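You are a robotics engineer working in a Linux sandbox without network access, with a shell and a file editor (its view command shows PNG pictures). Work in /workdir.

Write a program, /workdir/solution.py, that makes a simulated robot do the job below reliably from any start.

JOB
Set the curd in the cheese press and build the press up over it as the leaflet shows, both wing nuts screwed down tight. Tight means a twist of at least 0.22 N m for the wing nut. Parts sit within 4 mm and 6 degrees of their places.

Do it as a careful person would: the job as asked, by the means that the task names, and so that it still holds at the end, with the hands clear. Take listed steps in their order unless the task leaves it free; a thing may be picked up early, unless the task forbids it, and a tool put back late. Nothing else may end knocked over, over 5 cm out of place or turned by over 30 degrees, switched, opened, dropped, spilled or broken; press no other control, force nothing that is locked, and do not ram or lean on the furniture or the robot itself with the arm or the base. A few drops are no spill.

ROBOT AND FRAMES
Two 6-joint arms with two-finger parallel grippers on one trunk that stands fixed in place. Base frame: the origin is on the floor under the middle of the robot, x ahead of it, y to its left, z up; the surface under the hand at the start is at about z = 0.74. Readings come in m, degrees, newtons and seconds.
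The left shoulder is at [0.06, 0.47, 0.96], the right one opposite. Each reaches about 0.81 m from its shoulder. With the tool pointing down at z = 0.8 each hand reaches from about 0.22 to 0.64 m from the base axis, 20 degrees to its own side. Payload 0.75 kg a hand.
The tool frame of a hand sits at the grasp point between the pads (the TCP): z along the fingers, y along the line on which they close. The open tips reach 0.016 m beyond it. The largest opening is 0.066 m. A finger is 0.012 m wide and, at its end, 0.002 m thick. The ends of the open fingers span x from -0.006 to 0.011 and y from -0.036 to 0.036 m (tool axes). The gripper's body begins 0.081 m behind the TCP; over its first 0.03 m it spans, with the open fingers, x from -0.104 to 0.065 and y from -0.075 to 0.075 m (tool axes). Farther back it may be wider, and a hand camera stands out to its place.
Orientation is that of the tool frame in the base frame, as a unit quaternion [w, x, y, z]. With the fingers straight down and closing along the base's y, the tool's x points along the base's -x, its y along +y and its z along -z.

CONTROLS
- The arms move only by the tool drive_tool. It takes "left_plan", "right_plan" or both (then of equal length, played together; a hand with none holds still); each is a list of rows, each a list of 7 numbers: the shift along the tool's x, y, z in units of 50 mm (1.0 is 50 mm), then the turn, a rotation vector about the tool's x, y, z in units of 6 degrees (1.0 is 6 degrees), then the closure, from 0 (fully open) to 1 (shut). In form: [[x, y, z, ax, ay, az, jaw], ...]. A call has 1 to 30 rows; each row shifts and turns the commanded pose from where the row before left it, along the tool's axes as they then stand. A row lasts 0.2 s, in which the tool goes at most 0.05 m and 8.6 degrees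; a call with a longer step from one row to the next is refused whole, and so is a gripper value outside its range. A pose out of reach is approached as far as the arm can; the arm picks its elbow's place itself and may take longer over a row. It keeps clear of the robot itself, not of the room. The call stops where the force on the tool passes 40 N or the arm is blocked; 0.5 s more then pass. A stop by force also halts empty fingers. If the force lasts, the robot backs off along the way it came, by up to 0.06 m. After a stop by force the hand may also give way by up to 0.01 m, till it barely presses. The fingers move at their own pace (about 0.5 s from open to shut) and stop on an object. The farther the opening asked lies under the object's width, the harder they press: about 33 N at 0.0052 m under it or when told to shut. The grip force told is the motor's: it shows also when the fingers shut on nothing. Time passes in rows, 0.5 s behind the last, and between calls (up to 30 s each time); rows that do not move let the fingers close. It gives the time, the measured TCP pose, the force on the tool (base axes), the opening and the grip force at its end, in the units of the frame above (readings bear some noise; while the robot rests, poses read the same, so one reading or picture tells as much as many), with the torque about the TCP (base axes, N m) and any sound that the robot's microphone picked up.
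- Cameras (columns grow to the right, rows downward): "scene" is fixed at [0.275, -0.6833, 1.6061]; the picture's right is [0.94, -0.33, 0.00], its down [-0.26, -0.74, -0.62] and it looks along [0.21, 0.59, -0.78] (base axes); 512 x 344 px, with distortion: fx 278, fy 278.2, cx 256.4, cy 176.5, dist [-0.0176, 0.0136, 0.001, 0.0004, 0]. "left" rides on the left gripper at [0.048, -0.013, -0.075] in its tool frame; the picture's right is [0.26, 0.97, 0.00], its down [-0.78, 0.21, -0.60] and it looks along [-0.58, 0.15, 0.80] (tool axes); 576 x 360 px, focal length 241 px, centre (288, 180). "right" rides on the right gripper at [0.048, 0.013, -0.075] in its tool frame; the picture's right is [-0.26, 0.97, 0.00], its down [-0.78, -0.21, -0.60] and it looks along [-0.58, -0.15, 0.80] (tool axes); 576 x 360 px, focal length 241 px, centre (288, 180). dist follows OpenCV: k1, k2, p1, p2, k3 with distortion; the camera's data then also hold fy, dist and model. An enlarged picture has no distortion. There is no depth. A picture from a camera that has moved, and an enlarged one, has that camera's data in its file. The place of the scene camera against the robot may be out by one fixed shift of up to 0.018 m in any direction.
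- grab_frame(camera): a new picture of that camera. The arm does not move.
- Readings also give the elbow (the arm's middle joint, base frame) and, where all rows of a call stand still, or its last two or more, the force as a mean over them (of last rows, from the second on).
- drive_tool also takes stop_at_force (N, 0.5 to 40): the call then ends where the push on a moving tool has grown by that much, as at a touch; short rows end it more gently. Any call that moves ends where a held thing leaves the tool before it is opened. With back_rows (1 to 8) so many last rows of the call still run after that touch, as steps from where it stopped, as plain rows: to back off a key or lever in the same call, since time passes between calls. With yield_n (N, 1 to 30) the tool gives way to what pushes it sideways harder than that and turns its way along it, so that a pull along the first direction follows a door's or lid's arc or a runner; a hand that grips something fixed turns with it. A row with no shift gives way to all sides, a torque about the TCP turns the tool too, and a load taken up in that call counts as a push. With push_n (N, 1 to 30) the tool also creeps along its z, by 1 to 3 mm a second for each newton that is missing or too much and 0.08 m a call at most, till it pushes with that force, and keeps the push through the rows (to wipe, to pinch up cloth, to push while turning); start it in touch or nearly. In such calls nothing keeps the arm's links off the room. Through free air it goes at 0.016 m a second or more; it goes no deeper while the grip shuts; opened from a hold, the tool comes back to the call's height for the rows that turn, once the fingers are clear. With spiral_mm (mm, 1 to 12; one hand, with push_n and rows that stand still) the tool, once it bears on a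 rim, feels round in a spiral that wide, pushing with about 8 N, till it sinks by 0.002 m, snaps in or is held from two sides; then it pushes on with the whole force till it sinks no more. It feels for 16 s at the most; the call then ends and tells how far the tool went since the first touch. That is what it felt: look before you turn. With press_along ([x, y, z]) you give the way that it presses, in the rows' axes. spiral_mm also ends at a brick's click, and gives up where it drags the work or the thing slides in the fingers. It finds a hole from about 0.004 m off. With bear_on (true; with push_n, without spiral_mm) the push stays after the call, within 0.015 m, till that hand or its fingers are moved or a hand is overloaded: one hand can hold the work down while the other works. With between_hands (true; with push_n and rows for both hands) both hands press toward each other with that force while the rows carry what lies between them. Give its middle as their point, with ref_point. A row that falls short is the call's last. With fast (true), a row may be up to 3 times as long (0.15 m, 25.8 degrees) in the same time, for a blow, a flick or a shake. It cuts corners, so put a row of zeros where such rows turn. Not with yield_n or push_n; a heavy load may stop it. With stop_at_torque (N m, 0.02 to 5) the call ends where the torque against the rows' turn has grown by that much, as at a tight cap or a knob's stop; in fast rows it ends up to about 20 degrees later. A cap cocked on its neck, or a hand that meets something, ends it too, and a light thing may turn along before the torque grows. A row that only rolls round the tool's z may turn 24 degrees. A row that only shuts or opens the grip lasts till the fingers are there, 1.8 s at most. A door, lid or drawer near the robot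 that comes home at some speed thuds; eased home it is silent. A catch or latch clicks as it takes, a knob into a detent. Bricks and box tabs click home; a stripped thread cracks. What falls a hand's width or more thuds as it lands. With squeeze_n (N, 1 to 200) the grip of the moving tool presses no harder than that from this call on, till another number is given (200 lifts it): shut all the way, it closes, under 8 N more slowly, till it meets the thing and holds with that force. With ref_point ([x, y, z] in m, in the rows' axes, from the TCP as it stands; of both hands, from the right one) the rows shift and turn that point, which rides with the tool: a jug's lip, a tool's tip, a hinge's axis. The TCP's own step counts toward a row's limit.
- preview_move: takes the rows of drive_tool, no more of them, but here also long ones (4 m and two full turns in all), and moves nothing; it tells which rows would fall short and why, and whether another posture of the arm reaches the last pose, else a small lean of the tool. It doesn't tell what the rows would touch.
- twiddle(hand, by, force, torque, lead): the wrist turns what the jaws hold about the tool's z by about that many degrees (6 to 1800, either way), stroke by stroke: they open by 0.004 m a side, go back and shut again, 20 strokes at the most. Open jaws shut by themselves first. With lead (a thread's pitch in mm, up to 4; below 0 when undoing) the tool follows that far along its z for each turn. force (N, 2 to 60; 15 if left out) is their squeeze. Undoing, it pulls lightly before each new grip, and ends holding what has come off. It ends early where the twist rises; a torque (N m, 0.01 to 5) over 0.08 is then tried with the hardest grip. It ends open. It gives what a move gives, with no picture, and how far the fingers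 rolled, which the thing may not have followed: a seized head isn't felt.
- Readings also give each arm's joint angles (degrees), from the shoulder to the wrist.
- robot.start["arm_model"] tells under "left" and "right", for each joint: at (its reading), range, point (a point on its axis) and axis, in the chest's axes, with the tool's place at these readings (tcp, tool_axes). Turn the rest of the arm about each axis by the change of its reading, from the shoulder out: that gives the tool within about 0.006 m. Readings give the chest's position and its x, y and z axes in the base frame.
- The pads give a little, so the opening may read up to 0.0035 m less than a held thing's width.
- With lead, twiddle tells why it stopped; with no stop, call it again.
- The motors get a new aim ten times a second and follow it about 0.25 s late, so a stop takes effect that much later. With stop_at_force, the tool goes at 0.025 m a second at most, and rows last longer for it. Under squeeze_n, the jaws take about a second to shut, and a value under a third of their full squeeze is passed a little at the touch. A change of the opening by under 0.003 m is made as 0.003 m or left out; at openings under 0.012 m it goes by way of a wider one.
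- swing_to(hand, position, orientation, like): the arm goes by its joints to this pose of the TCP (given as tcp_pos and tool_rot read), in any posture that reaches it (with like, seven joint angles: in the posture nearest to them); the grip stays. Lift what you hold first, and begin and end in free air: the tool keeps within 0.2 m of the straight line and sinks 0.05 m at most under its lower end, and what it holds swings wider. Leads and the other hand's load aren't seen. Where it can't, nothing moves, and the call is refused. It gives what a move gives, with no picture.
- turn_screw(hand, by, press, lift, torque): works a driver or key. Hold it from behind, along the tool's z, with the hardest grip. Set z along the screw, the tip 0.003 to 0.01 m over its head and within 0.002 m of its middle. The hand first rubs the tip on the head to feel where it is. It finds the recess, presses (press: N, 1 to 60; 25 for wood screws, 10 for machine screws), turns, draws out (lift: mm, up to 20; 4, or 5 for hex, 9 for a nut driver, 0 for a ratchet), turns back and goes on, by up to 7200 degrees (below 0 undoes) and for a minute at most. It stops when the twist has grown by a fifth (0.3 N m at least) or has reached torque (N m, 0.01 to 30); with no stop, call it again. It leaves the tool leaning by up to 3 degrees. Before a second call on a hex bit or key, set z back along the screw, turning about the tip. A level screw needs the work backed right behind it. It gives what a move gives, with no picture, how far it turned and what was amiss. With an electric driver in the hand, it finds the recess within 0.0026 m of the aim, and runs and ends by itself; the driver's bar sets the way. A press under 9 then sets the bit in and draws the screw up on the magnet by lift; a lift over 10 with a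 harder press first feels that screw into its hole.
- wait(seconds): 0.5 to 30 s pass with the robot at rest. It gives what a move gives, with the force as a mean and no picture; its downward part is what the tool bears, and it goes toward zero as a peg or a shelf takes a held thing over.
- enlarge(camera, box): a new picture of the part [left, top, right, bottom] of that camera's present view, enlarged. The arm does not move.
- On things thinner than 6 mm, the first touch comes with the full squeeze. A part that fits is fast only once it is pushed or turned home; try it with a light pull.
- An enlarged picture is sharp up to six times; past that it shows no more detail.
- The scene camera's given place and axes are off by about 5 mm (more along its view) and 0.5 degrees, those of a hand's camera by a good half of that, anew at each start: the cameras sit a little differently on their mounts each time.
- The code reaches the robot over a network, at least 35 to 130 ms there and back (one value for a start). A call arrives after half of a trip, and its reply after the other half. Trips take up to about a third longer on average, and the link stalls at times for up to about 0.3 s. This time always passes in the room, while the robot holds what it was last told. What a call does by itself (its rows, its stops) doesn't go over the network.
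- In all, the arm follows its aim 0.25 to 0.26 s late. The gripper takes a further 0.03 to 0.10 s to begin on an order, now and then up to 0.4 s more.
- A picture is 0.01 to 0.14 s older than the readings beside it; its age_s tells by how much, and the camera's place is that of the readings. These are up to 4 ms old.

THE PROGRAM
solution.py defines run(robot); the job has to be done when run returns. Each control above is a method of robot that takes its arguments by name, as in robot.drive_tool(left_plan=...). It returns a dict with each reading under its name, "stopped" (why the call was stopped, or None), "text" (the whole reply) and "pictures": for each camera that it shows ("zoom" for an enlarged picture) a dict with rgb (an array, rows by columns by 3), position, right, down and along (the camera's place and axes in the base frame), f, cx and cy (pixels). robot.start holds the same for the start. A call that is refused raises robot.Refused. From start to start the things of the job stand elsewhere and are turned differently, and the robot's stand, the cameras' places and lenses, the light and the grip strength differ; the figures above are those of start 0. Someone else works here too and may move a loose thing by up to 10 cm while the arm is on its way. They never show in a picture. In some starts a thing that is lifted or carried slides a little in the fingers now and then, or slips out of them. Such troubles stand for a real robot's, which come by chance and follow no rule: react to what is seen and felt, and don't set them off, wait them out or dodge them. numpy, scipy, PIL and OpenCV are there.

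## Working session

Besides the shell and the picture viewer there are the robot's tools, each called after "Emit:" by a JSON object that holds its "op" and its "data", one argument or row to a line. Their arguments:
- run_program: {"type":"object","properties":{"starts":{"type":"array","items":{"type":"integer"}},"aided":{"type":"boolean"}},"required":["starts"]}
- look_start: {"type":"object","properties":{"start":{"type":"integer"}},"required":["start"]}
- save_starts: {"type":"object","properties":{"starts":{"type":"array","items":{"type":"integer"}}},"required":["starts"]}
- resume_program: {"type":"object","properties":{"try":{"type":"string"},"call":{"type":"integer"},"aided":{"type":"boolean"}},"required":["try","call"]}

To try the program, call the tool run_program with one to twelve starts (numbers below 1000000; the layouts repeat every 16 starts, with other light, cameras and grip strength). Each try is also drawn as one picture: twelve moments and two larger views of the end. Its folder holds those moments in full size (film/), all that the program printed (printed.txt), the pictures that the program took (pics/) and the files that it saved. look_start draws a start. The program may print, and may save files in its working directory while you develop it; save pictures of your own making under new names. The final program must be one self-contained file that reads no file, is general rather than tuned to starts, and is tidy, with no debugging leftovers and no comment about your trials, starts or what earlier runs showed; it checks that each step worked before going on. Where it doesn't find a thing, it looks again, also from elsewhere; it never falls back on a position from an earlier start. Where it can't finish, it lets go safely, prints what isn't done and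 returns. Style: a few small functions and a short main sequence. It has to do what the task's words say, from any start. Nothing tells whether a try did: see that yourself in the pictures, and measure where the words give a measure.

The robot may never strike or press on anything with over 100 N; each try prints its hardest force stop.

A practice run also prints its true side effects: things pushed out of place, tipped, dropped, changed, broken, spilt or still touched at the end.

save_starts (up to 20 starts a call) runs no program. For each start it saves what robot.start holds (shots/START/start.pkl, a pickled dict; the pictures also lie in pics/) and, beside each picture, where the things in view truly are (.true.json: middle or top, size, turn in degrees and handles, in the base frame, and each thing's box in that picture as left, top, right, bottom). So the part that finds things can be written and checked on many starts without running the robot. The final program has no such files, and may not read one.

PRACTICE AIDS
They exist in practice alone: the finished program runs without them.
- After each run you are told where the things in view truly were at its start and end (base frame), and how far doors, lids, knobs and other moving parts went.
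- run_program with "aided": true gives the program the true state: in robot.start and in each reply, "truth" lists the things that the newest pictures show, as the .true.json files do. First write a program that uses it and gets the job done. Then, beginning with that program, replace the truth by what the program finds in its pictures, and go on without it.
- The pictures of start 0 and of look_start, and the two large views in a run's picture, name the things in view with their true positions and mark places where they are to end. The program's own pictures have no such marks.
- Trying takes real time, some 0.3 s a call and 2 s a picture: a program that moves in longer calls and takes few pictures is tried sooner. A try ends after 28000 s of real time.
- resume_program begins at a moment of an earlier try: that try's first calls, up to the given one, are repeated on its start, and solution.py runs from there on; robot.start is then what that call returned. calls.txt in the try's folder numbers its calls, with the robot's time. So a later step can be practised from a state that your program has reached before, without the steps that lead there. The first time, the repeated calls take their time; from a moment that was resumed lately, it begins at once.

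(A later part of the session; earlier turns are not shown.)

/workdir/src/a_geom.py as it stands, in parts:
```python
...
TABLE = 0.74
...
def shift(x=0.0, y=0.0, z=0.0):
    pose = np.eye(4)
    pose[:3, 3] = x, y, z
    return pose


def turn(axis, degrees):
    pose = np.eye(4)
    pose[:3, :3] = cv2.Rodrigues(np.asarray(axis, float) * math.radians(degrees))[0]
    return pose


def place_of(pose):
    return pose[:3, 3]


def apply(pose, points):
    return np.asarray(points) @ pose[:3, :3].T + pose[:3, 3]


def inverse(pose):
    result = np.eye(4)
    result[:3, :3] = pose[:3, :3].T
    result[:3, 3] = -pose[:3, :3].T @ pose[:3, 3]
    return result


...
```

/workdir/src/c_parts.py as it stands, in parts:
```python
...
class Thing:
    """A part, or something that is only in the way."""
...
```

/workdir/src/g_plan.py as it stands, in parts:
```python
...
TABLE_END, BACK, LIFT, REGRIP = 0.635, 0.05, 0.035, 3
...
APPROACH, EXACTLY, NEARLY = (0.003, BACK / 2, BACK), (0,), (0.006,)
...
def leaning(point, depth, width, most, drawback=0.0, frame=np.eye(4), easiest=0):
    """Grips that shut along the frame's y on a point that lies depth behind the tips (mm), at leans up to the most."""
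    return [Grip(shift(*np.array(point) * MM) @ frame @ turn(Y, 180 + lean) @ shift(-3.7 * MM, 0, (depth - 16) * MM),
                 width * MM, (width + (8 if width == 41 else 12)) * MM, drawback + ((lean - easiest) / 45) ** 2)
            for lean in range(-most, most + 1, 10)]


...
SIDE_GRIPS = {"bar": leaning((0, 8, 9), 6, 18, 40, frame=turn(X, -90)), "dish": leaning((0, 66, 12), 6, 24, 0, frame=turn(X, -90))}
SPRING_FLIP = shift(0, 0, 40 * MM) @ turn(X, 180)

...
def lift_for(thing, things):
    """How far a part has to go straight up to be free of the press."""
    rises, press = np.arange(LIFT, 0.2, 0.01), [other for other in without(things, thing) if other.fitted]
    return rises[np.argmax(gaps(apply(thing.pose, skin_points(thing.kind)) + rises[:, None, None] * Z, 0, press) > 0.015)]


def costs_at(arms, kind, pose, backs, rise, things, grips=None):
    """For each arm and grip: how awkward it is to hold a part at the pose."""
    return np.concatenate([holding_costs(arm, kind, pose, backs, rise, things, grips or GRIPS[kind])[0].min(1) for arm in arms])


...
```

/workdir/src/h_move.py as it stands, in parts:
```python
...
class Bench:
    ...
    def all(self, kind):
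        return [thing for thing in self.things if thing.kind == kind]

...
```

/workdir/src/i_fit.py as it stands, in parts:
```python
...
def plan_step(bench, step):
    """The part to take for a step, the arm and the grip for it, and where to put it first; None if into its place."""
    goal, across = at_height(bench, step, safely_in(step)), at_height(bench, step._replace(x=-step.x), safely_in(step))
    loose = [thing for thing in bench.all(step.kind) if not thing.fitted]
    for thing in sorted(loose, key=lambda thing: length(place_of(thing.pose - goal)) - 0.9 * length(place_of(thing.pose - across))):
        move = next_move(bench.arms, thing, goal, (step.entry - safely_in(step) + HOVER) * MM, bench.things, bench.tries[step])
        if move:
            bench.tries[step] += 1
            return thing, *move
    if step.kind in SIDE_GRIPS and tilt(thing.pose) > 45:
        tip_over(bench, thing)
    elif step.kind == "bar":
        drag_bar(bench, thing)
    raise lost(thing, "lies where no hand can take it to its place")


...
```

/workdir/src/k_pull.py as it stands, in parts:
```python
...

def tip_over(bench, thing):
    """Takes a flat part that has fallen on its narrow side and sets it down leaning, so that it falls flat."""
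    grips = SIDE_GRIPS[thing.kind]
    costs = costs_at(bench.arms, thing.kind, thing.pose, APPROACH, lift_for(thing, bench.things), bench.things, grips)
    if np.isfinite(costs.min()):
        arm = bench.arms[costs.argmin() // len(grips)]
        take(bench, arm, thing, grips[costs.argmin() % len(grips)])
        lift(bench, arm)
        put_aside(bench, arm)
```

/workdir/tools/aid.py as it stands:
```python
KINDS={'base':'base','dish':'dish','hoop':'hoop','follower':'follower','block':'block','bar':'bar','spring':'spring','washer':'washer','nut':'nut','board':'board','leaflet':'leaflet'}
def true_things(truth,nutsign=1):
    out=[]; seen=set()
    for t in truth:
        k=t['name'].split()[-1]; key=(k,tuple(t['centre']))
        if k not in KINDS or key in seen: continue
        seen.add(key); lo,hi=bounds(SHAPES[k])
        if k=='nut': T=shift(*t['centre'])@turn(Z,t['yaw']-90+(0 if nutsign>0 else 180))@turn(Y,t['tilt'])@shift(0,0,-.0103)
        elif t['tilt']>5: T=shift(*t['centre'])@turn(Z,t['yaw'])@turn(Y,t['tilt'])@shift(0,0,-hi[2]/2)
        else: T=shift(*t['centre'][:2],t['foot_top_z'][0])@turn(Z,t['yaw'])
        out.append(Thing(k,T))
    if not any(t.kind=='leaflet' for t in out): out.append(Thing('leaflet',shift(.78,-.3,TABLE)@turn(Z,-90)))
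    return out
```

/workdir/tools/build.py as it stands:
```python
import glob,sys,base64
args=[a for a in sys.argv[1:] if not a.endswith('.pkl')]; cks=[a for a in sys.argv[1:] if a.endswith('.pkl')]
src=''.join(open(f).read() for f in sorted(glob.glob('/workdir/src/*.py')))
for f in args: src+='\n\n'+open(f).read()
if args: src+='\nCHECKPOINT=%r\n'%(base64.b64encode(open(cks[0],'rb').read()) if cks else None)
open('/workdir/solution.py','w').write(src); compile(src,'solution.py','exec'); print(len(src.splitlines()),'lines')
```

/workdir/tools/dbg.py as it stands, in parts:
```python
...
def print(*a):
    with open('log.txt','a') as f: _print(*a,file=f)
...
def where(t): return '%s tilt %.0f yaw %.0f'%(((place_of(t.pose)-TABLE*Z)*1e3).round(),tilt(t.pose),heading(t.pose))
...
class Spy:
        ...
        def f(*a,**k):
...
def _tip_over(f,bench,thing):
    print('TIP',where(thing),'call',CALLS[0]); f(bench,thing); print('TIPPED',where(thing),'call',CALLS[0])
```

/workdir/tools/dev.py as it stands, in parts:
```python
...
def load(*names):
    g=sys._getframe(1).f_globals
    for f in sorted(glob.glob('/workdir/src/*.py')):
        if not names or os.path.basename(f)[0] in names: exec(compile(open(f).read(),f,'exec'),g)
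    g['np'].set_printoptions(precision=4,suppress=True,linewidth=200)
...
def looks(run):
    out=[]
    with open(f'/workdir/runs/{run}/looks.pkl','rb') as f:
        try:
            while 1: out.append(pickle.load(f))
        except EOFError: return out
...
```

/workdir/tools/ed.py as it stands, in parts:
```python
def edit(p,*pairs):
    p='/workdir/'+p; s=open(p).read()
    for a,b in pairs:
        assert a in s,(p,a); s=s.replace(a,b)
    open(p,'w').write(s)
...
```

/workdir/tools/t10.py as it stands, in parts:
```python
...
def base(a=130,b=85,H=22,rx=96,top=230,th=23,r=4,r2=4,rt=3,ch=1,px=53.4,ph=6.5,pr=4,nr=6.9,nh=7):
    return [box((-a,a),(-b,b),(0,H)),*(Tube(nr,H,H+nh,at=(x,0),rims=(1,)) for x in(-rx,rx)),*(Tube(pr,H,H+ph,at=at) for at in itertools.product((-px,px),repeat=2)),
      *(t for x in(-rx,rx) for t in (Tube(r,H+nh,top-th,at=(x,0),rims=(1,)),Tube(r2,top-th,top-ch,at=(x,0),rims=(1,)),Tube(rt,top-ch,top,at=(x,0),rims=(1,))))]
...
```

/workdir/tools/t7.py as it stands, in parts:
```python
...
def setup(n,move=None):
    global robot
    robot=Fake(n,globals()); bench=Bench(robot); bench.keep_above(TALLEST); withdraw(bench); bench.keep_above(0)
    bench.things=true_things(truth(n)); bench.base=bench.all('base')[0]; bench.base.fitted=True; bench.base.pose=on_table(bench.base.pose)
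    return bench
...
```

```bash
cd /workdir; cat tools/ed.py; python3 - <<'E'
import sys; sys.path.insert(0,'tools')
from ed import edit
edit('src/g_plan.py',('''SPRING_FLIP =''','''# For small parts that have fallen into tight spots: a spring anywhere along it, a nut by its hub or by one wing.
RESCUE_GRIPS = {"spring": [grip for z in (8, 20, 32) for grip in leaning((0, 0, z), 5, 18, 90)],
                "nut": [*leaning((0, 0, 7), 4, 16.6, 60, frame=turn(Z, 90)),
                        *(grip for side in (1, -1) for tip in (0, 35, 70)
                          for grip in leaning((0, 16 * side, 14), 5, 3, 0, frame=turn(X, -side * tip) @ turn(Z, 90)))]}
SPRING_FLIP ='''))
edit('src/i_fit.py',('''        tip_over(bench, thing)
''','''        rescue(bench, thing, SIDE_GRIPS[step.kind])
    elif step.kind in RESCUE_GRIPS:
        rescue(bench, thing, RESCUE_GRIPS[step.kind])
'''))
edit('src/k_pull.py',('''def tip_over(bench, thing):
    """Takes a flat part that has fallen on its narrow side and sets it down leaning, so that it falls flat."""
    grips = SIDE_GRIPS[thing.kind]
''','''def rescue(bench, thing, grips):
    """Takes a fallen part by one of the grips and sets it down on a free spot; leaning if need be, so that it falls flat."""
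'''))
E
python3 tools/build.py; ls runs/046_start64 | head -30; grep -n -i "nut" runs/046_start64/log.txt | tail -30 | cut -c1-200; cat tools/dbg.py
```

```text
def edit(p,*pairs):
    p='/workdir/'+p; s=open(p).read()
    for a,b in pairs:
        assert a in s,(p,a); s=s.replace(a,b)
    open(p,'w').write(s)
def between(p,a,b,new):
    p='/workdir/'+p; s=open(p).read(); i=s.index(a); j=s.index(b,i+1) if b else len(s); open(p,'w').write(s[:i]+new+s[j:])
2003 lines
calls.txt
ck0189_step0.pkl
ck0207_mouth0.pkl
ck0224_step1.pkl
ck0248_mouth1.pkl
ck0264_step2.pkl
ck0287_mouth2.pkl
ck0313_step3.pkl
ck0331_mouth3.pkl
ck0352_step4.pkl
ck0371_mouth4.pkl
ck0403_step5.pkl
ck0423_mouth5.pkl
ck0454_step6.pkl
ck0473_mouth6.pkl
ck0512_step7.pkl
ck0559_mouth7.pkl
ck0597_step8.pkl
ck0616_mouth8.pkl
ck0650_step9.pkl
ck0670_mouth9.pkl
ck0684_step10.pkl
ck0893_mouth10.pkl
ck0911_step11.pkl
film
film.png
log.txt
looks.pkl
o0001_board.jpg
o0002_board.jpg
481:  o0 picked nut ['0.60(479,29,26)', '0.26(500,95,48)', '0.22(487,29,37)', '0.16(489,28,41)', '0.15(509,92,36)']
482:  close nut [479.  29.  35.] -> ['nut 1.87 [479.  29.  25.] tilt 0 yaw 26'] call 969
483:SURVEY errors leaflet ?, board ?, nut 1 call 969 t 1829
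484:TROUBLE the nut lies where no hand can take it to its place call 969 in ['persist', 'fit_part', 'plan_step', 'lost']
489:  o0 picked nut ['0.49(479,29,25)', '0.35(523,86,33)', '0.33(477,-208,0)', '0.31(362,113,34)', '0.30(520,91,33)']
490:  o275 nut match 0.55 step [ 0.    0.2   1.2   1.7  -0.91 -2.2 ] call 986
493:  o0 picked nut ['0.49(479,29,27)', '0.21(491,17,38)', '0.18(471,31,46)', '0.15(497,-59,39)', '0.14(495,-58,44)']
494:  close nut [479.  29.  36.] -> ['nut 1.52 [479.  29.  25.] tilt 0 yaw 26'] call 986
495:SURVEY errors leaflet ?, board ?, nut 1 call 986 t 1896
496:TROUBLE the nut lies where no hand can take it to its place call 986 in ['persist', 'fit_part', 'plan_step', 'lost']
501:  o0 picked nut ['0.40(522,89,33)', '0.38(519,94,33)', '0.36(493,42,34)', '0.33(360,112,34)', '0.32(493,40,33)']
502:  o279 nut match 0.16 step [ 0.25  0.33 -0.34 -0.49 -0.96 -0.96] call 1005
505:  o0 picked nut ['0.56(479,29,25)', '0.26(478,29,46)', '0.22(504,-11,37)', '0.20(500,25,33)', '0.19(502,29,34)']
506:  close nut [513.  84.  34.] -> ['nut 1.43 [479.  29.  25.] tilt 0 yaw 26'] call 1005
507:SURVEY errors leaflet ?, board ?, nut 1 call 1005 t 1967
508:TROUBLE the nut lies where no hand can take it to its place call 1005 in ['persist', 'fit_part', 'plan_step', 'lost']
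513:  o0 picked nut ['0.52(479,32,27)', '0.38(479,29,25)', '0.38(519,94,33)', '0.35(512,98,25)', '0.34(525,88,33)']
514:  o283 nut match 0.59 step [ 0.42 -2.39 -0.44 -0.62 -1.74  2.26] call 1022
517:  o0 picked nut ['0.51(479,29,27)', '0.23(501,24,32)', '0.20(535,75,15)', '0.19(529,80,19)', '0.17(500,27,34)']
518:  close nut [479.  31.  37.] -> ['nut 1.63 [479.  29.  25.] tilt 0 yaw 26'] call 1022
519:SURVEY errors leaflet ?, board ?, nut 0 call 1022 t 2032
520:TROUBLE the nut lies where no hand can take it to its place call 1022 in ['persist', 'fit_part', 'plan_step', 'lost']
525:  o0 picked nut ['0.37(478,36,45)', '0.33(527,83,24)', '0.32(524,93,33)', '0.31(527,90,33)', '0.29(505,99,33)']
526:  o287 nut match 0.33 step [ 0.03 -7.57  1.83  0.71 -8.02 -4.99] call 1042
529:  o0 picked nut ['0.57(480,29,26)', '0.37(478,29,46)', '0.18(488,21,45)', '0.17(495,28,35)', '0.17(495,28,34)']
530:  close nut [477.  37.  35.] -> ['nut 1.59 [480.  29.  25.] tilt 0 yaw 25'] call 1042
531:SURVEY errors leaflet ?, board ?, nut 2 call 1042 t 2111
532:TROUBLE the nut lies where no hand can take it to its place call 1042 in ['persist', 'fit_part', 'plan_step', 'lost']
533:Not done from fitting a nut on: the nut lies where no hand can take it to its place.
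534:  TRUTH [0.425, -0.034] -95.0 washer[-94, -1, 213]/0 washer[95, 1, 213]/0 nut[-95, 0, 223]/0 t 2127
# development only: logs by wrapping
import pickle,time,os,traceback
np.set_printoptions(precision=2,suppress=True,linewidth=200)
N=[0]; U=np.array([1e3,1e3,1e3,1,1,1]); CALLS=[0]; LAST={}; G=globals()
_print=print
def print(*a):
    with open('log.txt','a') as f: _print(*a,file=f)
def overlay(view,items,name):
    im=np.clip(view.colours,0,255).astype(np.uint8).copy()
    for k,(solids,pose) in enumerate(items):
        for u in view.outline(solids,pose,5)[1]:
            x,y=int(round(u[0])),int(round(u[1]))
            if 0<=y<im.shape[0] and 0<=x<im.shape[1]: im[y:y+2,x:x+2]=[(0,255,0),(255,0,255),(0,255,255)][k%3]
    N[0]+=1; cv2.imwrite('o%04d_%s.jpg'%(N[0],name),im[:,:,::-1],[1,88]); return N[0]
def wrap(f):
    inner=G[f.__name__[1:]]; G[f.__name__[1:]]=lambda *a,**k:f(inner,*a,**k)
QUIET=[0]
@wrap
def _locate(f,thing,guesses,views,spread,*a):
    r=f(thing,guesses,views,spread,*a)
    if not QUIET[0]:
        for v in views[-2:]: n=overlay(v.of(thing),[(thing.solids,r[1])],thing.kind)
        print('  o%d'%n,thing.kind,'match %.2f'%r[0],'step',step_between(guesses[0],r[1])*U,'call',CALLS[0])
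    return r
@wrap
def _pick_out(f,mosaic,kind,things,*a,**k):
    QUIET[0]+=1; r=f(mosaic,kind,things,*a,**k); QUIET[0]-=1
    print('  o0 picked',kind,['%.2f(%.0f,%.0f,%.0f)'%(s,*(place_of(t.pose)-TABLE*Z)*1e3) for s,t in r[:5]]); return r
@wrap
def _examine(f,bench,thing):
    p=thing.pose; r=f(bench,thing); print('  examined',thing.kind,r,where(thing),'moved',(place_of(thing.pose-p)*1e3).round(),'call',CALLS[0]); return r
@wrap
def _close_finds(f,bench,thing,kinds):
    r=f(bench,thing,kinds); print('  close',thing.kind,(middle_of(thing)*1e3-[0,0,740]).round(),'->',['%s %.2f %s'%(t.kind,s,where(t)) for s,t in best(r,1)],'call',CALLS[0]); return r
def where(t): return '%s tilt %.0f yaw %.0f'%(((place_of(t.pose)-TABLE*Z)*1e3).round(),tilt(t.pose),heading(t.pose))
@wrap
def _plan_step(f,bench,step):
    t,arm,g,stop=r=f(bench,step); print('PLAN',step.kind,where(t),arm.side,'lean',round(180-tilt(g.pose)),(place_of(g.pose)*1e3).round(),'final' if stop is None else 'via %s'%place_of(stop),'call',CALLS[0]); return r
@wrap
def _look_at_load(f,bench,arm,slip,swings=(0,)):
    s=f(bench,arm,slip,swings)
    if slip==.5: t=arm.load[0]; print('  sink %.1f'%foot_height(t),(step_between(LAST['mouth'],t.pose)*U)[[0,1,3,4,5]],'F',arm.force,'m %.2f'%s,'o%d'%N[0],'call',CALLS[0])
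    return s
@wrap
def _find_mouth(f,bench,arm,step):
    m=LAST['mouth']=f(bench,arm,step); print('  mouth',place_of(m-at_height(bench,step,step.entry))*1e3,'q',arm.angles.round()); checkpoint(bench,'mouth',step=STEPS.index(step),mouth=m); return m
@wrap
def _check_seat(f,bench,thing,step):
    try: f(bench,thing,step)
    finally: report(bench.robot)
@wrap
def _sight_on_press(f,bench,thing,guesses):
    f(bench,thing,guesses); print('  sighted',thing.kind,'foot %.1f'%foot_height(thing),(apply(inverse(bench.base.pose),place_of(thing.pose))*1e3).round(1),'tilt %.1f'%tilt(thing.pose),'o%d'%N[0])
@wrap
def _persist(f,bench,action,*a,**k):
    if action is G['fit_part']: checkpoint(bench,'step',step=STEPS.index(a[0]))
    if action is G['run_down']: checkpoint(bench,'step',step=12)
    if action is G['tighten']: checkpoint(bench,'step',step=13)
    return f(bench,action,*a,**k)
@wrap
def _pull_press(f,bench,end,way,arm,tool):
    print('PULL',where(bench.base),end,way,arm.side,'expect',(lambda p:(place_of(p),heading(p)))(trailed(bench.base,end,way)[-1]),'call',CALLS[0]); f(bench,end,way,arm,tool); report(bench.robot)
@wrap
def _plan_drag(f,bench,bar):
    r=f(bench,bar); print('DRAG',where(bar),[(a.side,place_of(t),t[:3,2],w) for a,t,w in r],'call',CALLS[0]); return r
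@wrap
def _stroke(f,bench,arm,nut,lean):
    h=heading(nut.pose); z=foot_height(nut); r=f(bench,arm,nut,lean)
    T=[t for t in LAST.get('zoom') or [] if t['name'] in('wing nut','brass washer') and length(np.array(t['centre'][:2])-nut.pose[:2,3])<.02]
    print('  stroke',arm.side,lean,'from z %.1f yaw %.0f'%(z,h),'seen',LAST['seen'],r,'end torque',LAST.get('tq'),'true before',[(round(t['foot_top_z'][0]*1e3-740),t['yaw'],t['tilt']) for t in T],'call',CALLS[0],'t %.0f'%(time.time()-T0)); return r
@wrap
def _look_at_nut(f,bench,arm,nut):
    p=f(bench,arm,nut); LAST['seen']=(step_between(nut.pose,p)*U)[[0,1,2,5]].round(1); return p
@wrap
def _twist_home(f,arm):
    q=arm.angles[5]; r=f(arm); print('  twist',r,arm.torque,'went %.1f'%(arm.angles[5]-q)); return r
@wrap
def _measure_arm(f,bench,arm):
    f(bench,arm); print('calibrated',arm.side,len(arm.sightings),where(bench.base),arm.flaws[:6],'call',CALLS[0])
@wrap
def _find_tall_things(f,bench):
    f(bench); print('tall',[(t.kind,where(t)) for t in bench.things],'call',CALLS[0])
@wrap
def _survey(f,bench,*r,**k):
    try: f(bench,*r,**k)
    finally: compare(bench)
def compare(bench):
    T=bench.robot.truth
    if not T: return print('SURVEY',[(t.kind,where(t)) for t in bench.things if not t.fitted])
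    b=[u for u in T if 'base' in u['name']]; d=(np.array(b[0]['centre'])-place_of(bench.base.pose))*[1,1,0] if b else 0; out=[]
    for t in bench.things:
        c=apply(t.pose,np.mean(bounds(t.solids),0))+d; e=[length((c-u['centre'])[:2])*1e3 for u in T if u['name'].split()[-1]==t.kind]
        if not t.fitted: out.append('%s %s'%(t.kind,'%.0f'%min(e) if e else '?'))
    print('SURVEY errors',', '.join(out),'call',CALLS[0],'t %.0f'%(time.time()-T0))
T0=time.time()
_init=Trouble.__init__
def _new(s,*a): _init(s,*a); print('TROUBLE',*a,'call',CALLS[0],'in',[f.name for f in traceback.extract_stack()[:-1] if f.name[0] not in '_<'][-4:])
Trouble.__init__=_new
CAP=6500
class Cap(Exception): pass
class Spy:
    def __init__(s,r): s.r=r; s.start=r.start; s.Refused=r.Refused; s.truth=r.start.get('truth')
    def __getattr__(s,n):
        def f(*a,**k):
            if time.time()-T0>CAP: print('CAP reached'); raise Cap()
            CALLS[0]+=1; o=getattr(s.r,n)(*a,**k); LAST['reply']=o
            if n=='enlarge': LAST['zoom']=o.get('truth')
            if 'stop_at_torque' in k: LAST['tq']=o[('left' if 'left_plan' in k else 'right')+'_torque'][2]
            if o.get('truth') and n=='grab_frame': s.truth=o['truth']
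            if o.get('stopped'):
                side='left' if 'left_plan' in k else 'right'; print('  STOPPED call',CALLS[0],o['stopped'][:80],'of',len(k.get(side+'_plan',())),o[side+'_tcp_pos'],o[side+'_joint angles'])
            if 'out of reach' in o['text']: print('  SHORT call',CALLS[0],[l for l in o['text'].splitlines() if 'out of reach' in l][0][:300])
            for w in('thud','click','crack','sound','heard'):
                if w in o['text'] : print('  SOUND call',CALLS[0],[l for l in o['text'].splitlines() if w in l][:1]); break
            return o
        return f
def report(robot,base_name='press base'):
    if not robot.truth: return
    robot.grab_frame(camera='scene'); T=robot.truth; b=[t for t in T if t['name']==base_name]
    if not b: return
    b=b[0]; B=shift(*b['centre'][:2],TABLE)@turn(Z,b['yaw'])
    on=sorted([t for t in T if t is not b and (abs(apply(inverse(B),t['centre'])[:2])<[.13,.085]).all()],key=lambda t:t['foot_top_z'][0])
    print('  TRUTH',b['centre'][:2],b['yaw'],*['%s%s/%s'%(t['name'].split()[-1],(apply(inverse(B),[*t['centre'][:2],t['foot_top_z'][0]])*1e3).round().astype(int).tolist(),t['tilt']) for t in on[-3:]],'t %.0f'%(time.time()-T0))
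def checkpoint(bench,tag,**extra):
    arms=[{k:v for k,v in a.__dict__.items() if k not in('robot','reply','load')}|dict(load=a.load and (bench.things.index(a.load[0]),a.load[1])) for a in bench.arms]
    pickle.dump(dict(call=CALLS[0],arms=arms,things=[{k:v for k,v in t.__dict__.items() if k!='solids'} for t in bench.things],extra=extra),open('ck%04d_%s%s.pkl'%(CALLS[0],tag,extra.get('step','')),'wb'))
def restore(bench,c):
    CALLS[0]=c['call']
    for d in c['things']: t=Thing(d['kind'],d['pose']); t.__dict__.update(d); bench.things.append(t)
    bench.base=bench.all('base')[0]
    for a,d in zip(bench.arms,c['arms']): a.__dict__.update(d); a.load=d['load'] and (bench.things[d['load'][0]],d['load'][1])
    return c['extra']
LOOKS=[]
def state(bench):
    return dict(arms=[dict(readings=a.readings,flaws=a.flaws,opening=a.opening,force=a.force,load=a.load and (bench.things.index(a.load[0]),a.load[1])) for a in bench.arms],things=[{k:v for k,v in t.__dict__.items() if k!='solids'} for t in bench.things])
@wrap
def _look(f,bench,arm,points):
    v=f(bench,arm,points); names=[f.name for f in traceback.extract_stack()[:-1] if f.name[0] not in '_<'][-5:]
    with open('looks.pkl','ab') as o: pickle.dump(dict(call=CALLS[0],side=arm.side,by=names,truth=LAST.get('zoom'),**state(bench)),o)
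    return v
@wrap
def _measure_leaflet(f,bench):
    try: f(bench)
    finally: print('leaflet',where(bench.all('leaflet')[0]),[(t['centre'],t['yaw']) for t in LAST.get('zoom') or [] if t['name']=='leaflet'],'call',CALLS[0])
@wrap
def _spot_leaflet(f,*a):
    r=f(*a); print('  o0 leaflet %.2f'%r[0],place_of(r[1]),round(heading(r[1]))); return r
@wrap
def _take_stock(f,bench):
    if not CHECKPOINT: return f(bench)
    import base64; k=restore(bench,pickle.loads(base64.b64decode(CHECKPOINT)))['step']; LAST['skip']=STEPS[:k]
@wrap
def _fit_part(f,bench,step):
    if step not in LAST.get('skip',()): f(bench,step)
@wrap
def _run(f,robot):
    robot=Spy(robot)
    try: f(robot)
    except Cap: G['CAP']+=100
    except Exception: print(traceback.format_exc()); raise
    report(robot); print('END',CALLS,'t %.0f'%(time.time()-T0))
@wrap
def _tip_over(f,bench,thing):
    print('TIP',where(thing),'call',CALLS[0]); f(bench,thing); print('TIPPED',where(thing),'call',CALLS[0])
```

```bash
cd /workdir; cat src/a_geom.py | head -30; cat src/e_arm.py; cat src/j_nuts.py
```

```text
import collections
import copy
import functools
import itertools
import math

import cv2
import numpy as np
from scipy import ndimage, optimize, spatial
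from scipy.sparse import csgraph
from scipy.spatial.transform import Rotation

MM = 0.001
TABLE = 0.74
X, Y, Z = np.eye(3)
CHANCE = np.random.default_rng(0)


class Trouble(Exception):
    """A step did not work."""


# ---------------------------------------------------------------- poses (4 x 4 matrices)

def shift(x=0.0, y=0.0, z=0.0):
    pose = np.eye(4)
    pose[:3, 3] = x, y, z
    return pose




# ---------------------------------------------------------------- an arm

# What sets the true hand apart from its readings: offsets of the six joints (degrees), a shift of the shoulder,
# and a step of the camera on its mount.
FLAW_SPREAD = np.r_[1.5, 1.5, 1.5, 3, 3, 3, 3 * MM, 3 * MM, 1 * MM, [5 * MM] * 3, [0.25] * 3]


def play(angles):
    """How far each joint trails its aim, through friction."""
    return np.array([0.3, 0.45 + 0.4 * abs(math.sin(math.radians(angles[1]))), 0.38, 0.08, 0.15, 0.15])


def in_steps(shoulder, corners, stride):
    """Joint angles along straight lines between the corners, so close that the tool goes a stride (m) at most.
    The straighter the arm, the slower its elbow and shoulder go, as their drag then reads as a great force."""
    path = []
    for start, end in zip(corners, corners[1:]):
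        poses = links(shoulder, np.linspace(start, end, 9))[-1]
        spins = Rotation.from_matrix(poses[1:, :3, :3] @ np.swapaxes(poses[:-1, :3, :3], 1, 2)).magnitude()
        count = max(8 * length(np.diff(poses[:, :3, 3], axis=0)).max() / stride,
                    8 * np.degrees(spins).max() / min(300 * stride + 2, 7 + 30 * stride),
                    abs(end - start)[2] / max(0.12 * min(start[2], end[2]), 2),
                    (start - end)[1] / max((max(start[2], end[2]) / 32) ** 2, 0.4))
        path.extend(np.linspace(start, end, int(count) + 2)[1:])


class Arm:
    """One arm with its gripper and camera. Poses and angles are true ones, unless they are called readings."""

    def __init__(self, robot, side):
        self.robot, self.side, self.flaws, self.sightings = robot, side, 0 * FLAW_SPREAD, []
        self.closure, self.load, self.sag, self.floor = 0.0, None, np.zeros(6), TABLE
        self.rest = shift(*SHOULDERS[side]) @ turn(Z, -75 * np.sign(SHOULDERS[side][1])) @ shift(0.21, 0, 0.14) @ turn(Y, 180)
        self.read(robot.start)
        self.aim = self.readings

    def read(self, reply):
        pose = shift(*reply[self.side + "_tcp_pos"])
        pose[:3, :3] = Rotation.from_quat(np.roll(reply[self.side + "_tool_rot"], -1)).as_matrix()
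        self.readings, self.opening = angles_for(SHOULDERS[self.side], pose), reply[self.side + "_opening"]
        self.force, self.torque = (np.array(reply[self.side + name]) for name in ("_force", "_torque"))
        self.reply = reply
        if self.load:
            self.load[0].pose = self.pose @ self.load[1]

    @property
    def shoulder(self):
        return SHOULDERS[self.side] + self.flaws[6:9]

    @property
    def angles(self):
        return self.readings + self.flaws[:6]

    @property
    def pose(self):
        return links(self.shoulder, self.angles)[-1]

    def body(self):
        poses = links(self.shoulder, self.angles)
        return [Thing("hand", poses[5], PALM + fingers(self.opening) + knuckles(self.opening)),
                *(Thing("limb", pose, [Tube(45, -300, 0)]) for pose in poses[1:3])]

    def camera(self, readings, flaws):
        tool = links(SHOULDERS[self.side] + flaws[6:9], readings + flaws[:6])[-1]
        return tool @ nudged(camera_mount(self.side), flaws[9:])

    def send(self, orders, **options):
        """Plays rows, each given as joint readings to aim at and a closure. Tells whether nothing stopped the arm."""
        for first in range(0, len(orders), 30):
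            rows = []
            for aim, self.closure in orders[first:first + 30]:
                before, after = links(self.shoulder, np.array([self.aim, aim]))[-1]
                step = step_between(np.eye(4), inverse(before) @ after).round(7)
                rows.append([float(value) for value in (*step[:3] / 0.05, *step[3:] / 6, self.closure)])
                self.aim = aim
            self.read(self.robot.drive_tool(**{self.side + "_plan": rows}, **options))
            if self.reply["stopped"] or "out of reach" in self.reply["text"]:
                self.aim = self.readings
                STAND.margin += 3 * MM * ("robot's body" in self.reply["text"])
                if self.load and "left the tool" in (self.reply["stopped"] or ""):
                    thing, self.load = self.load[0], None
                    raise lost(thing, "slipped out of the fingers")
                return False
        return True

    def drive(self, corners, stride, learn=0.6, **options):
        """Goes through the corners (joint angles), each joint's aim leading it by its play.
        Of what it misses them by, it takes a share for the arm's sag; in touch with things that share is to be 0."""
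        corners = np.array(corners) - self.flaws[:6]
        corners[:, 2] = np.maximum(corners[:, 2], 11)
        aims, reached, ways = [self.aim], self.readings, np.zeros(6)
        for wanted in in_steps(self.shoulder, [self.readings, *corners], stride):
            moves = abs(wanted - reached) > 0.06
            ways, reached = np.where(moves, np.sign(wanted - reached), ways), np.where(moves, wanted, reached)
            aims.append(reached + ways * play(reached) - self.sag)
        aims = [aim for pair in zip(aims, aims[1:]) for aim in in_steps(self.shoulder, pair, 0.048)]
        done = self.send([(aim, self.closure) for aim in aims], **options)
        if done:
            self.sag = np.clip(self.sag + learn * (self.readings - reached), -3, 3)
        return done

    def glide(self, poses, stride=0.01, **options):
        """Goes in straight lines from where the tool is through the poses."""
        path = []
        for start, end in zip([self.pose, *poses], poses):
            step = step_between(start, end)
            count = int(max(length(step[:3]) / stride, length(step[3:]) / 4)) + 1
            path += [nudged(start, step * part / count) for part in range(1, count + 1)]
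        corners = angles_for(self.shoulder, np.array(path))
        if abs(np.diff(corners, axis=0, prepend=[self.angles])).max() > 40 or corners[:, 2].min() < 3 or corners[-1, 4] < 8:
            raise Trouble(f"the {self.side} arm cannot go straight there")
        return self.drive(corners, 0.02, **options)

    def settle(self, pose, within=1.2 * MM):
        """Brings the tool to the pose in free air, most exactly in the level."""
        for learn in (0.5, 0.4, 0.3, 0.25, 0.2, 0.2):
            went = self.glide([pose], 0.006, learn=learn)
            if not went or length(step_between(self.pose, pose) * [1, 1, 0.3, 0.4 * MM, 0.4 * MM, 0.4 * MM]) < within:
                break

    def grip(self, opening, **options):
        self.closure = 1 - min(opening / 0.066, 1)
        self.read(self.robot.drive_tool(**{self.side + "_plan": [[0] * 6 + [self.closure]] * 2}, **options))

    def view(self, points):
        """A picture, enlarged round the points."""
        view = enlarged(self.robot, self.side, self.camera(self.readings, self.flaws), FOCAL, FRAME, points)
        view.screens = [Thing("hand", self.pose, fingers(self.opening) + knuckles(self.opening))]
        return view


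# ---------------------------------------------------------------- screwing the nuts down

# The half-open fingers push the wings round like a pin spanner. The twist read includes up to 0.2 N m of friction.
SPANNER, CLEAR_OF_WINGS, WING_LEAD, STROKE_END = 0.024, 0.056, 31, 120
TWIST_STOP, TWIST_READ, PITCH, WASHER_TOP = 0.32, 0.55, 1.25, 216


def bearing(arm, point):
    x, y, _ = point - arm.shoulder
    return math.degrees(math.atan2(y, x))


def spanner_pose(arm, foot, lean, spin):
    """The tool's pose with its fingertips on either side of a nut's hub."""
    return (shift(*foot + 16 * MM * Z) @ turn(Z, bearing(arm, foot)) @ turn(Y, 180 - lean) @ turn(Z, spin)
            @ shift(-2.7 * MM, 0, -7 * MM))


def spanner_arm(arms, foot):
    """The arm that reaches a nut with the least lean, and that lean; None if none does."""
    for lean, arm in itertools.product((0, 4, 8, 12, 15), arms):
        if angles_for(arm.shoulder, spanner_pose(arm, foot, lean, 0))[2] > 28:
            return arm, lean
    return None


def look_at_nut(bench, arm, nut):
    """The nut's pose as the hand over it sees it."""
    view = look(bench, arm, corners_of(nut, 0.01)).of(bench.base)
    score, pose = locate(nut, [nut.pose @ turn(Z, angle) for angle in (0, -15, 15)], [view], spread_of(1.2, 1.5, 0.3, 8))
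    if score < 0.3:
        raise Trouble("a nut is not to be seen on its rod")
    return shift(*place_of(pose)) @ turn(Z, heading(pose))


def twist_home(arm):
    """Leans on the wings a little harder each time. Tells whether the nut stood the whole twist."""
    for lead in (1.5, 2, 2.5, 3, 3, 3, 3):
        arm.drive([arm.angles + [0, 0, 0, 0, 0, lead]], 0.02, learn=0)
        if arm.torque[2] > TWIST_READ:
            return True
    return False


def stroke(bench, arm, nut, lean):
    """Turns a nut by up to half a turn. Tells whether it has come tight."""
    seen = look_at_nut(bench, arm, nut)
    foot = place_of(seen)
    start = (bearing(arm, foot) - heading(seen) - 70 + 160) % 180 - 160
    poses = np.array([spanner_pose(arm, foot, lean, spin) for spin in np.linspace(start, STROKE_END, 16)])
    arm.drive(angles_for(arm.shoulder, poses[:1]), 0.03)
    arm.settle(poses[0], 1.2 * MM)
    arm.grip(SPANNER)
    tight = not arm.glide(poses[1:], learn=0, stop_at_torque=TWIST_STOP) and twist_home(arm)
    turned = max(arm.angles[5] - start - 70 + WING_LEAD, 0)
    nut.pose = shift(0, 0, -turned / 360 * PITCH * MM) @ nut.pose @ turn(Z, heading(seen) - heading(nut.pose) - turned)
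    arm.drive([arm.angles - [0, 0, 0, 0, 0, 12]], 0.02, learn=0)
    arm.grip(CLEAR_OF_WINGS)
    return tight


def sight_nut(bench, nut):
    """Measures a nut on its rod. Gives its height (mm) over the place where its washer belongs."""
    sight_on_press(bench, nut, np.array([nut.pose @ turn(Z, angle) for angle in range(0, 180, 20)]))
    return foot_height(nut) - WASHER_TOP


def turn_nut(bench, nut, strokes):
    """Gives a nut so many strokes at the most. Tells whether it has come tight."""
    reach = spanner_arm(bench.arms, place_of(nut.pose))
    if not reach:
        raise Trouble("a nut is out of reach")
    arm, lean = reach
    arm.grip(CLEAR_OF_WINGS)
    go(bench, arm, [shift(0, 0, 0.03) @ spanner_pose(arm, place_of(nut.pose), lean, spin) for spin in (90, 0, -90)])
    tight = any(stroke(bench, arm, nut, lean) for _ in range(strokes))
    raise_hand(arm, LIFT)
    return tight


def run_down(bench, nut):
    """Runs a nut down to its washer."""
    for _ in range(3):
        gap = sight_nut(bench, nut)
        if gap < 2.5:
            return
        turn_nut(bench, nut, round(2 * (gap - 0.7) / PITCH))
    raise Trouble("a nut does not go down its rod")


def tighten(bench, nuts):
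    """Works the nuts by turns, so that the bars stay level, until each has stood the twist with the other tight."""
    results = []
    for nut in 6 * nuts:
        gap = sight_nut(bench, nut)
        results.append(turn_nut(bench, nut, 3) and abs(gap) < 3.5)
        if sum(results[-3:]) == 3:
            return
    raise Trouble("the nuts do not come tight")
```

```bash
cd /workdir; python3 - <<'E'
import sys; sys.path.insert(0,'tools')
from ed import edit
edit('tools/dbg.py',('''def _tip_over(f,bench,thing):
    print('TIP',where(thing),'call',CALLS[0]); f(bench,thing); print('TIPPED',where(thing),'call',CALLS[0])''','''def _rescue(f,bench,thing,grips):
    print('RESCUE',where(thing),'call',CALLS[0]); f(bench,thing,grips); print('RESCUED',where(thing),'call',CALLS[0])'''))
E
cat > tools/t38.py <<'E'
from t7 import *
import t7,pickle
t7.line=''; b=setup(0)
L=[]
with open('/workdir/runs/046_start64/looks.pkl','rb') as f:
    while True:
        try: L.append(pickle.load(f))
        except EOFError: break
l=[x for x in L if x['call']>=975][0]
b.things=[]
for d in l['things']: t=Thing(d['kind'],d['pose']); t.__dict__.update(d); b.things.append(t)
b.base=b.all('base')[0]
print([(t.kind,t.fitted) for t in b.things])
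b.things=[t for t in b.things if t.fitted or t.kind!='nut']
P=shift(.479,.029,TABLE+.025)@turn(Z,26); t=Thing('nut',P); b.things.append(t)
print(apply(inverse(b.base.pose),place_of(P)),lift_for(t,b.things))
for rise in (lift_for(t,b.things),LIFT,.012):
  print(rise,costs_at(b.arms,'nut',P,APPROACH,rise,b.things,RESCUE_GRIPS['nut']).round(1))
E
cd tools; OMP_NUM_THREADS=1 python3 t38.py; sed -n 455,484p ../runs/046_start64/log.txt | cut -c1-200
```

```text
[('base', True), ('leaflet', False), ('board', False), ('dish', True), ('hoop', True), ('follower', True), ('bar', True), ('block', True), ('washer', True), ('washer', True), ('spring', True), ('spring', True), ('bar', True), ('nut', True)]
[ 0.0694 -0.0501  0.025 ] 0.045000000000000005
0.045000000000000005 [inf inf inf inf inf inf inf inf inf inf inf inf inf inf inf inf inf inf inf inf inf inf inf inf inf inf inf inf inf inf inf inf inf inf inf inf inf inf]
0.035 [inf inf inf inf inf inf inf inf inf inf inf inf inf inf inf inf inf inf inf inf inf inf inf inf inf inf inf inf inf inf inf inf inf inf inf inf inf inf]
0.012 [inf inf inf inf inf inf inf inf inf inf inf inf inf inf inf inf inf inf inf inf inf inf inf inf inf inf inf inf inf inf inf inf inf inf inf inf inf inf]
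  o0 picked washer ['0.22(477,27,30)', '0.20(475,34,39)', '0.20(493,44,32)', '0.18(453,47,28)', '0.03(504,77,25)']
  o0 picked spring ['0.17(396,41,29)', '0.12(480,10,32)', '0.09(503,27,35)', '0.08(463,50,26)', '0.08(510,29,34)']
  o0 picked nut ['0.50(478,30,26)', '0.21(485,40,44)', '0.21(473,37,46)', '0.17(496,100,34)', '0.15(484,37,46)']
  close nut [480.  29.  35.] -> ['nut 1.59 [478.  30.  25.] tilt 0 yaw 26'] call 929
SURVEY errors leaflet ?, board ?, nut 2 call 929 t 1686
TROUBLE the nut lies where no hand can take it to its place call 929 in ['persist', 'fit_part', 'plan_step', 'lost']
  o265 base match 0.70 step [-0.02  1.03  0.35 -0.17 -0.47  0.12] call 936
  o0 picked base ['0.57(422,-35,0)', '0.43(432,-38,1)', '0.30(421,-48,-2)', '0.20(428,24,1)', '0.17(428,-66,-1)']
  close base [422. -36. 118.] -> ['base 2.01 [422. -35.   0.] tilt 1 yaw 85'] call 936
  examined base True [422. -35.   0.] tilt 0 yaw 85 moved [-0.  1.  0.] call 936
  o0 picked nut ['0.41(478,36,45)', '0.41(522,88,33)', '0.37(521,89,33)', '0.33(494,-223,9)', '0.32(522,86,33)']
  o267 nut match 0.14 step [-6.18  0.95  1.2   2.44  2.7   1.38] call 949
  o0 picked washer ['0.22(473,35,34)', '0.21(477,31,31)', '0.18(509,27,33)', '0.15(452,47,29)', '0.00(503,76,25)']
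  o0 picked spring ['0.11(497,38,32)', '0.08(459,61,29)', '0.08(454,51,26)', '0.07(481,11,34)', '0.07(525,92,25)']
  o0 picked nut ['0.53(479,29,26)', '0.16(484,56,40)', '0.11(472,44,25)', '0.09(469,40,25)', '0.09(507,18,25)']
  close nut [477.  37.  35.] -> ['nut 1.47 [479.  29.  25.] tilt 0 yaw 26'] call 949
SURVEY errors leaflet ?, board ?, nut 1 call 949 t 1758
TROUBLE the nut lies where no hand can take it to its place call 949 in ['persist', 'fit_part', 'plan_step', 'lost']
  o269 base match 0.66 step [ 0.51 -0.62 -0.25 -0.21 -0.23  0.02] call 956
  o0 picked base ['0.66(423,-36,-0)', '0.41(431,-35,-3)', '0.24(448,-39,-2)', '0.19(445,-48,3)', '0.04(481,224,-0)']
  close base [422. -35. 118.] -> ['base 1.90 [423. -36.  -0.] tilt 0 yaw 85'] call 956
  examined base True [423. -36.   0.] tilt 0 yaw 85 moved [ 1. -1.  0.] call 956
  o0 picked nut ['0.56(479,29,25)', '0.45(478,33,46)', '0.34(525,84,33)', '0.30(490,40,34)', '0.30(528,80,33)']
  o271 nut match 0.67 step [ 0.05  0.48  1.13 -0.32 -0.09 -1.36] call 969
  o0 picked washer ['0.22(476,37,33)', '0.21(481,26,30)', '0.16(502,35,30)', '0.14(524,59,0)', '0.13(501,16,33)']
  o0 picked spring ['0.14(398,44,29)', '0.14(408,47,29)', '0.11(487,39,24)', '0.10(504,38,33)', '0.08(481,16,32)']
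  o0 picked nut ['0.60(479,29,26)', '0.26(500,95,48)', '0.22(487,29,37)', '0.16(489,28,41)', '0.15(509,92,36)']
  close nut [479.  29.  35.] -> ['nut 1.87 [479.  29.  25.] tilt 0 yaw 26'] call 969
SURVEY errors leaflet ?, board ?, nut 1 call 969 t 1829
TROUBLE the nut lies where no hand can take it to its place call 969 in ['persist', 'fit_part', 'plan_step', 'lost']
```

```bash
cd /workdir; for d in runs/046_start* runs/044_start*; do echo $d $(grep END $d/log.txt) $(stat -c %y $d/log.txt | cut -c12-19) $(stat -c %y $(ls $d/ck*| head -1) | cut -c12-19); done; nproc; free -m; python3 tools/build.py tools/dbg.py
```

```text
runs/046_start64 END [1045] t 2127 22:42:04 22:15:48
runs/046_start66 END [1280] t 2558 22:49:15 22:14:32
runs/046_start68 END [1689] t 3203 23:00:12 22:15:45
runs/046_start72 END [1084] t 2137 22:42:14 22:14:14
runs/046_start74 END [1194] t 2315 22:45:24 22:15:06
runs/046_start79 END [815] t 1401 22:29:58 22:14:50
runs/044_start23 END [1146] t 2643 20:59:56 20:25:44
runs/044_start44 END [1169] t 2665 21:00:18 20:26:04
runs/044_start47 END [1342] t 2265 20:53:50 20:26:07
runs/044_start60 END [1178] t 2628 20:59:41 20:26:32
runs/044_start61 END [1159] t 2706 21:00:59 20:26:16
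runs/044_start62 END [1316] t 2817 21:03:02 20:26:05
2
               total        used        free      shared  buff/cache   available
Mem:            3984         425        3387          13         462        3559
Swap:              0           0           0
2171 lines
```

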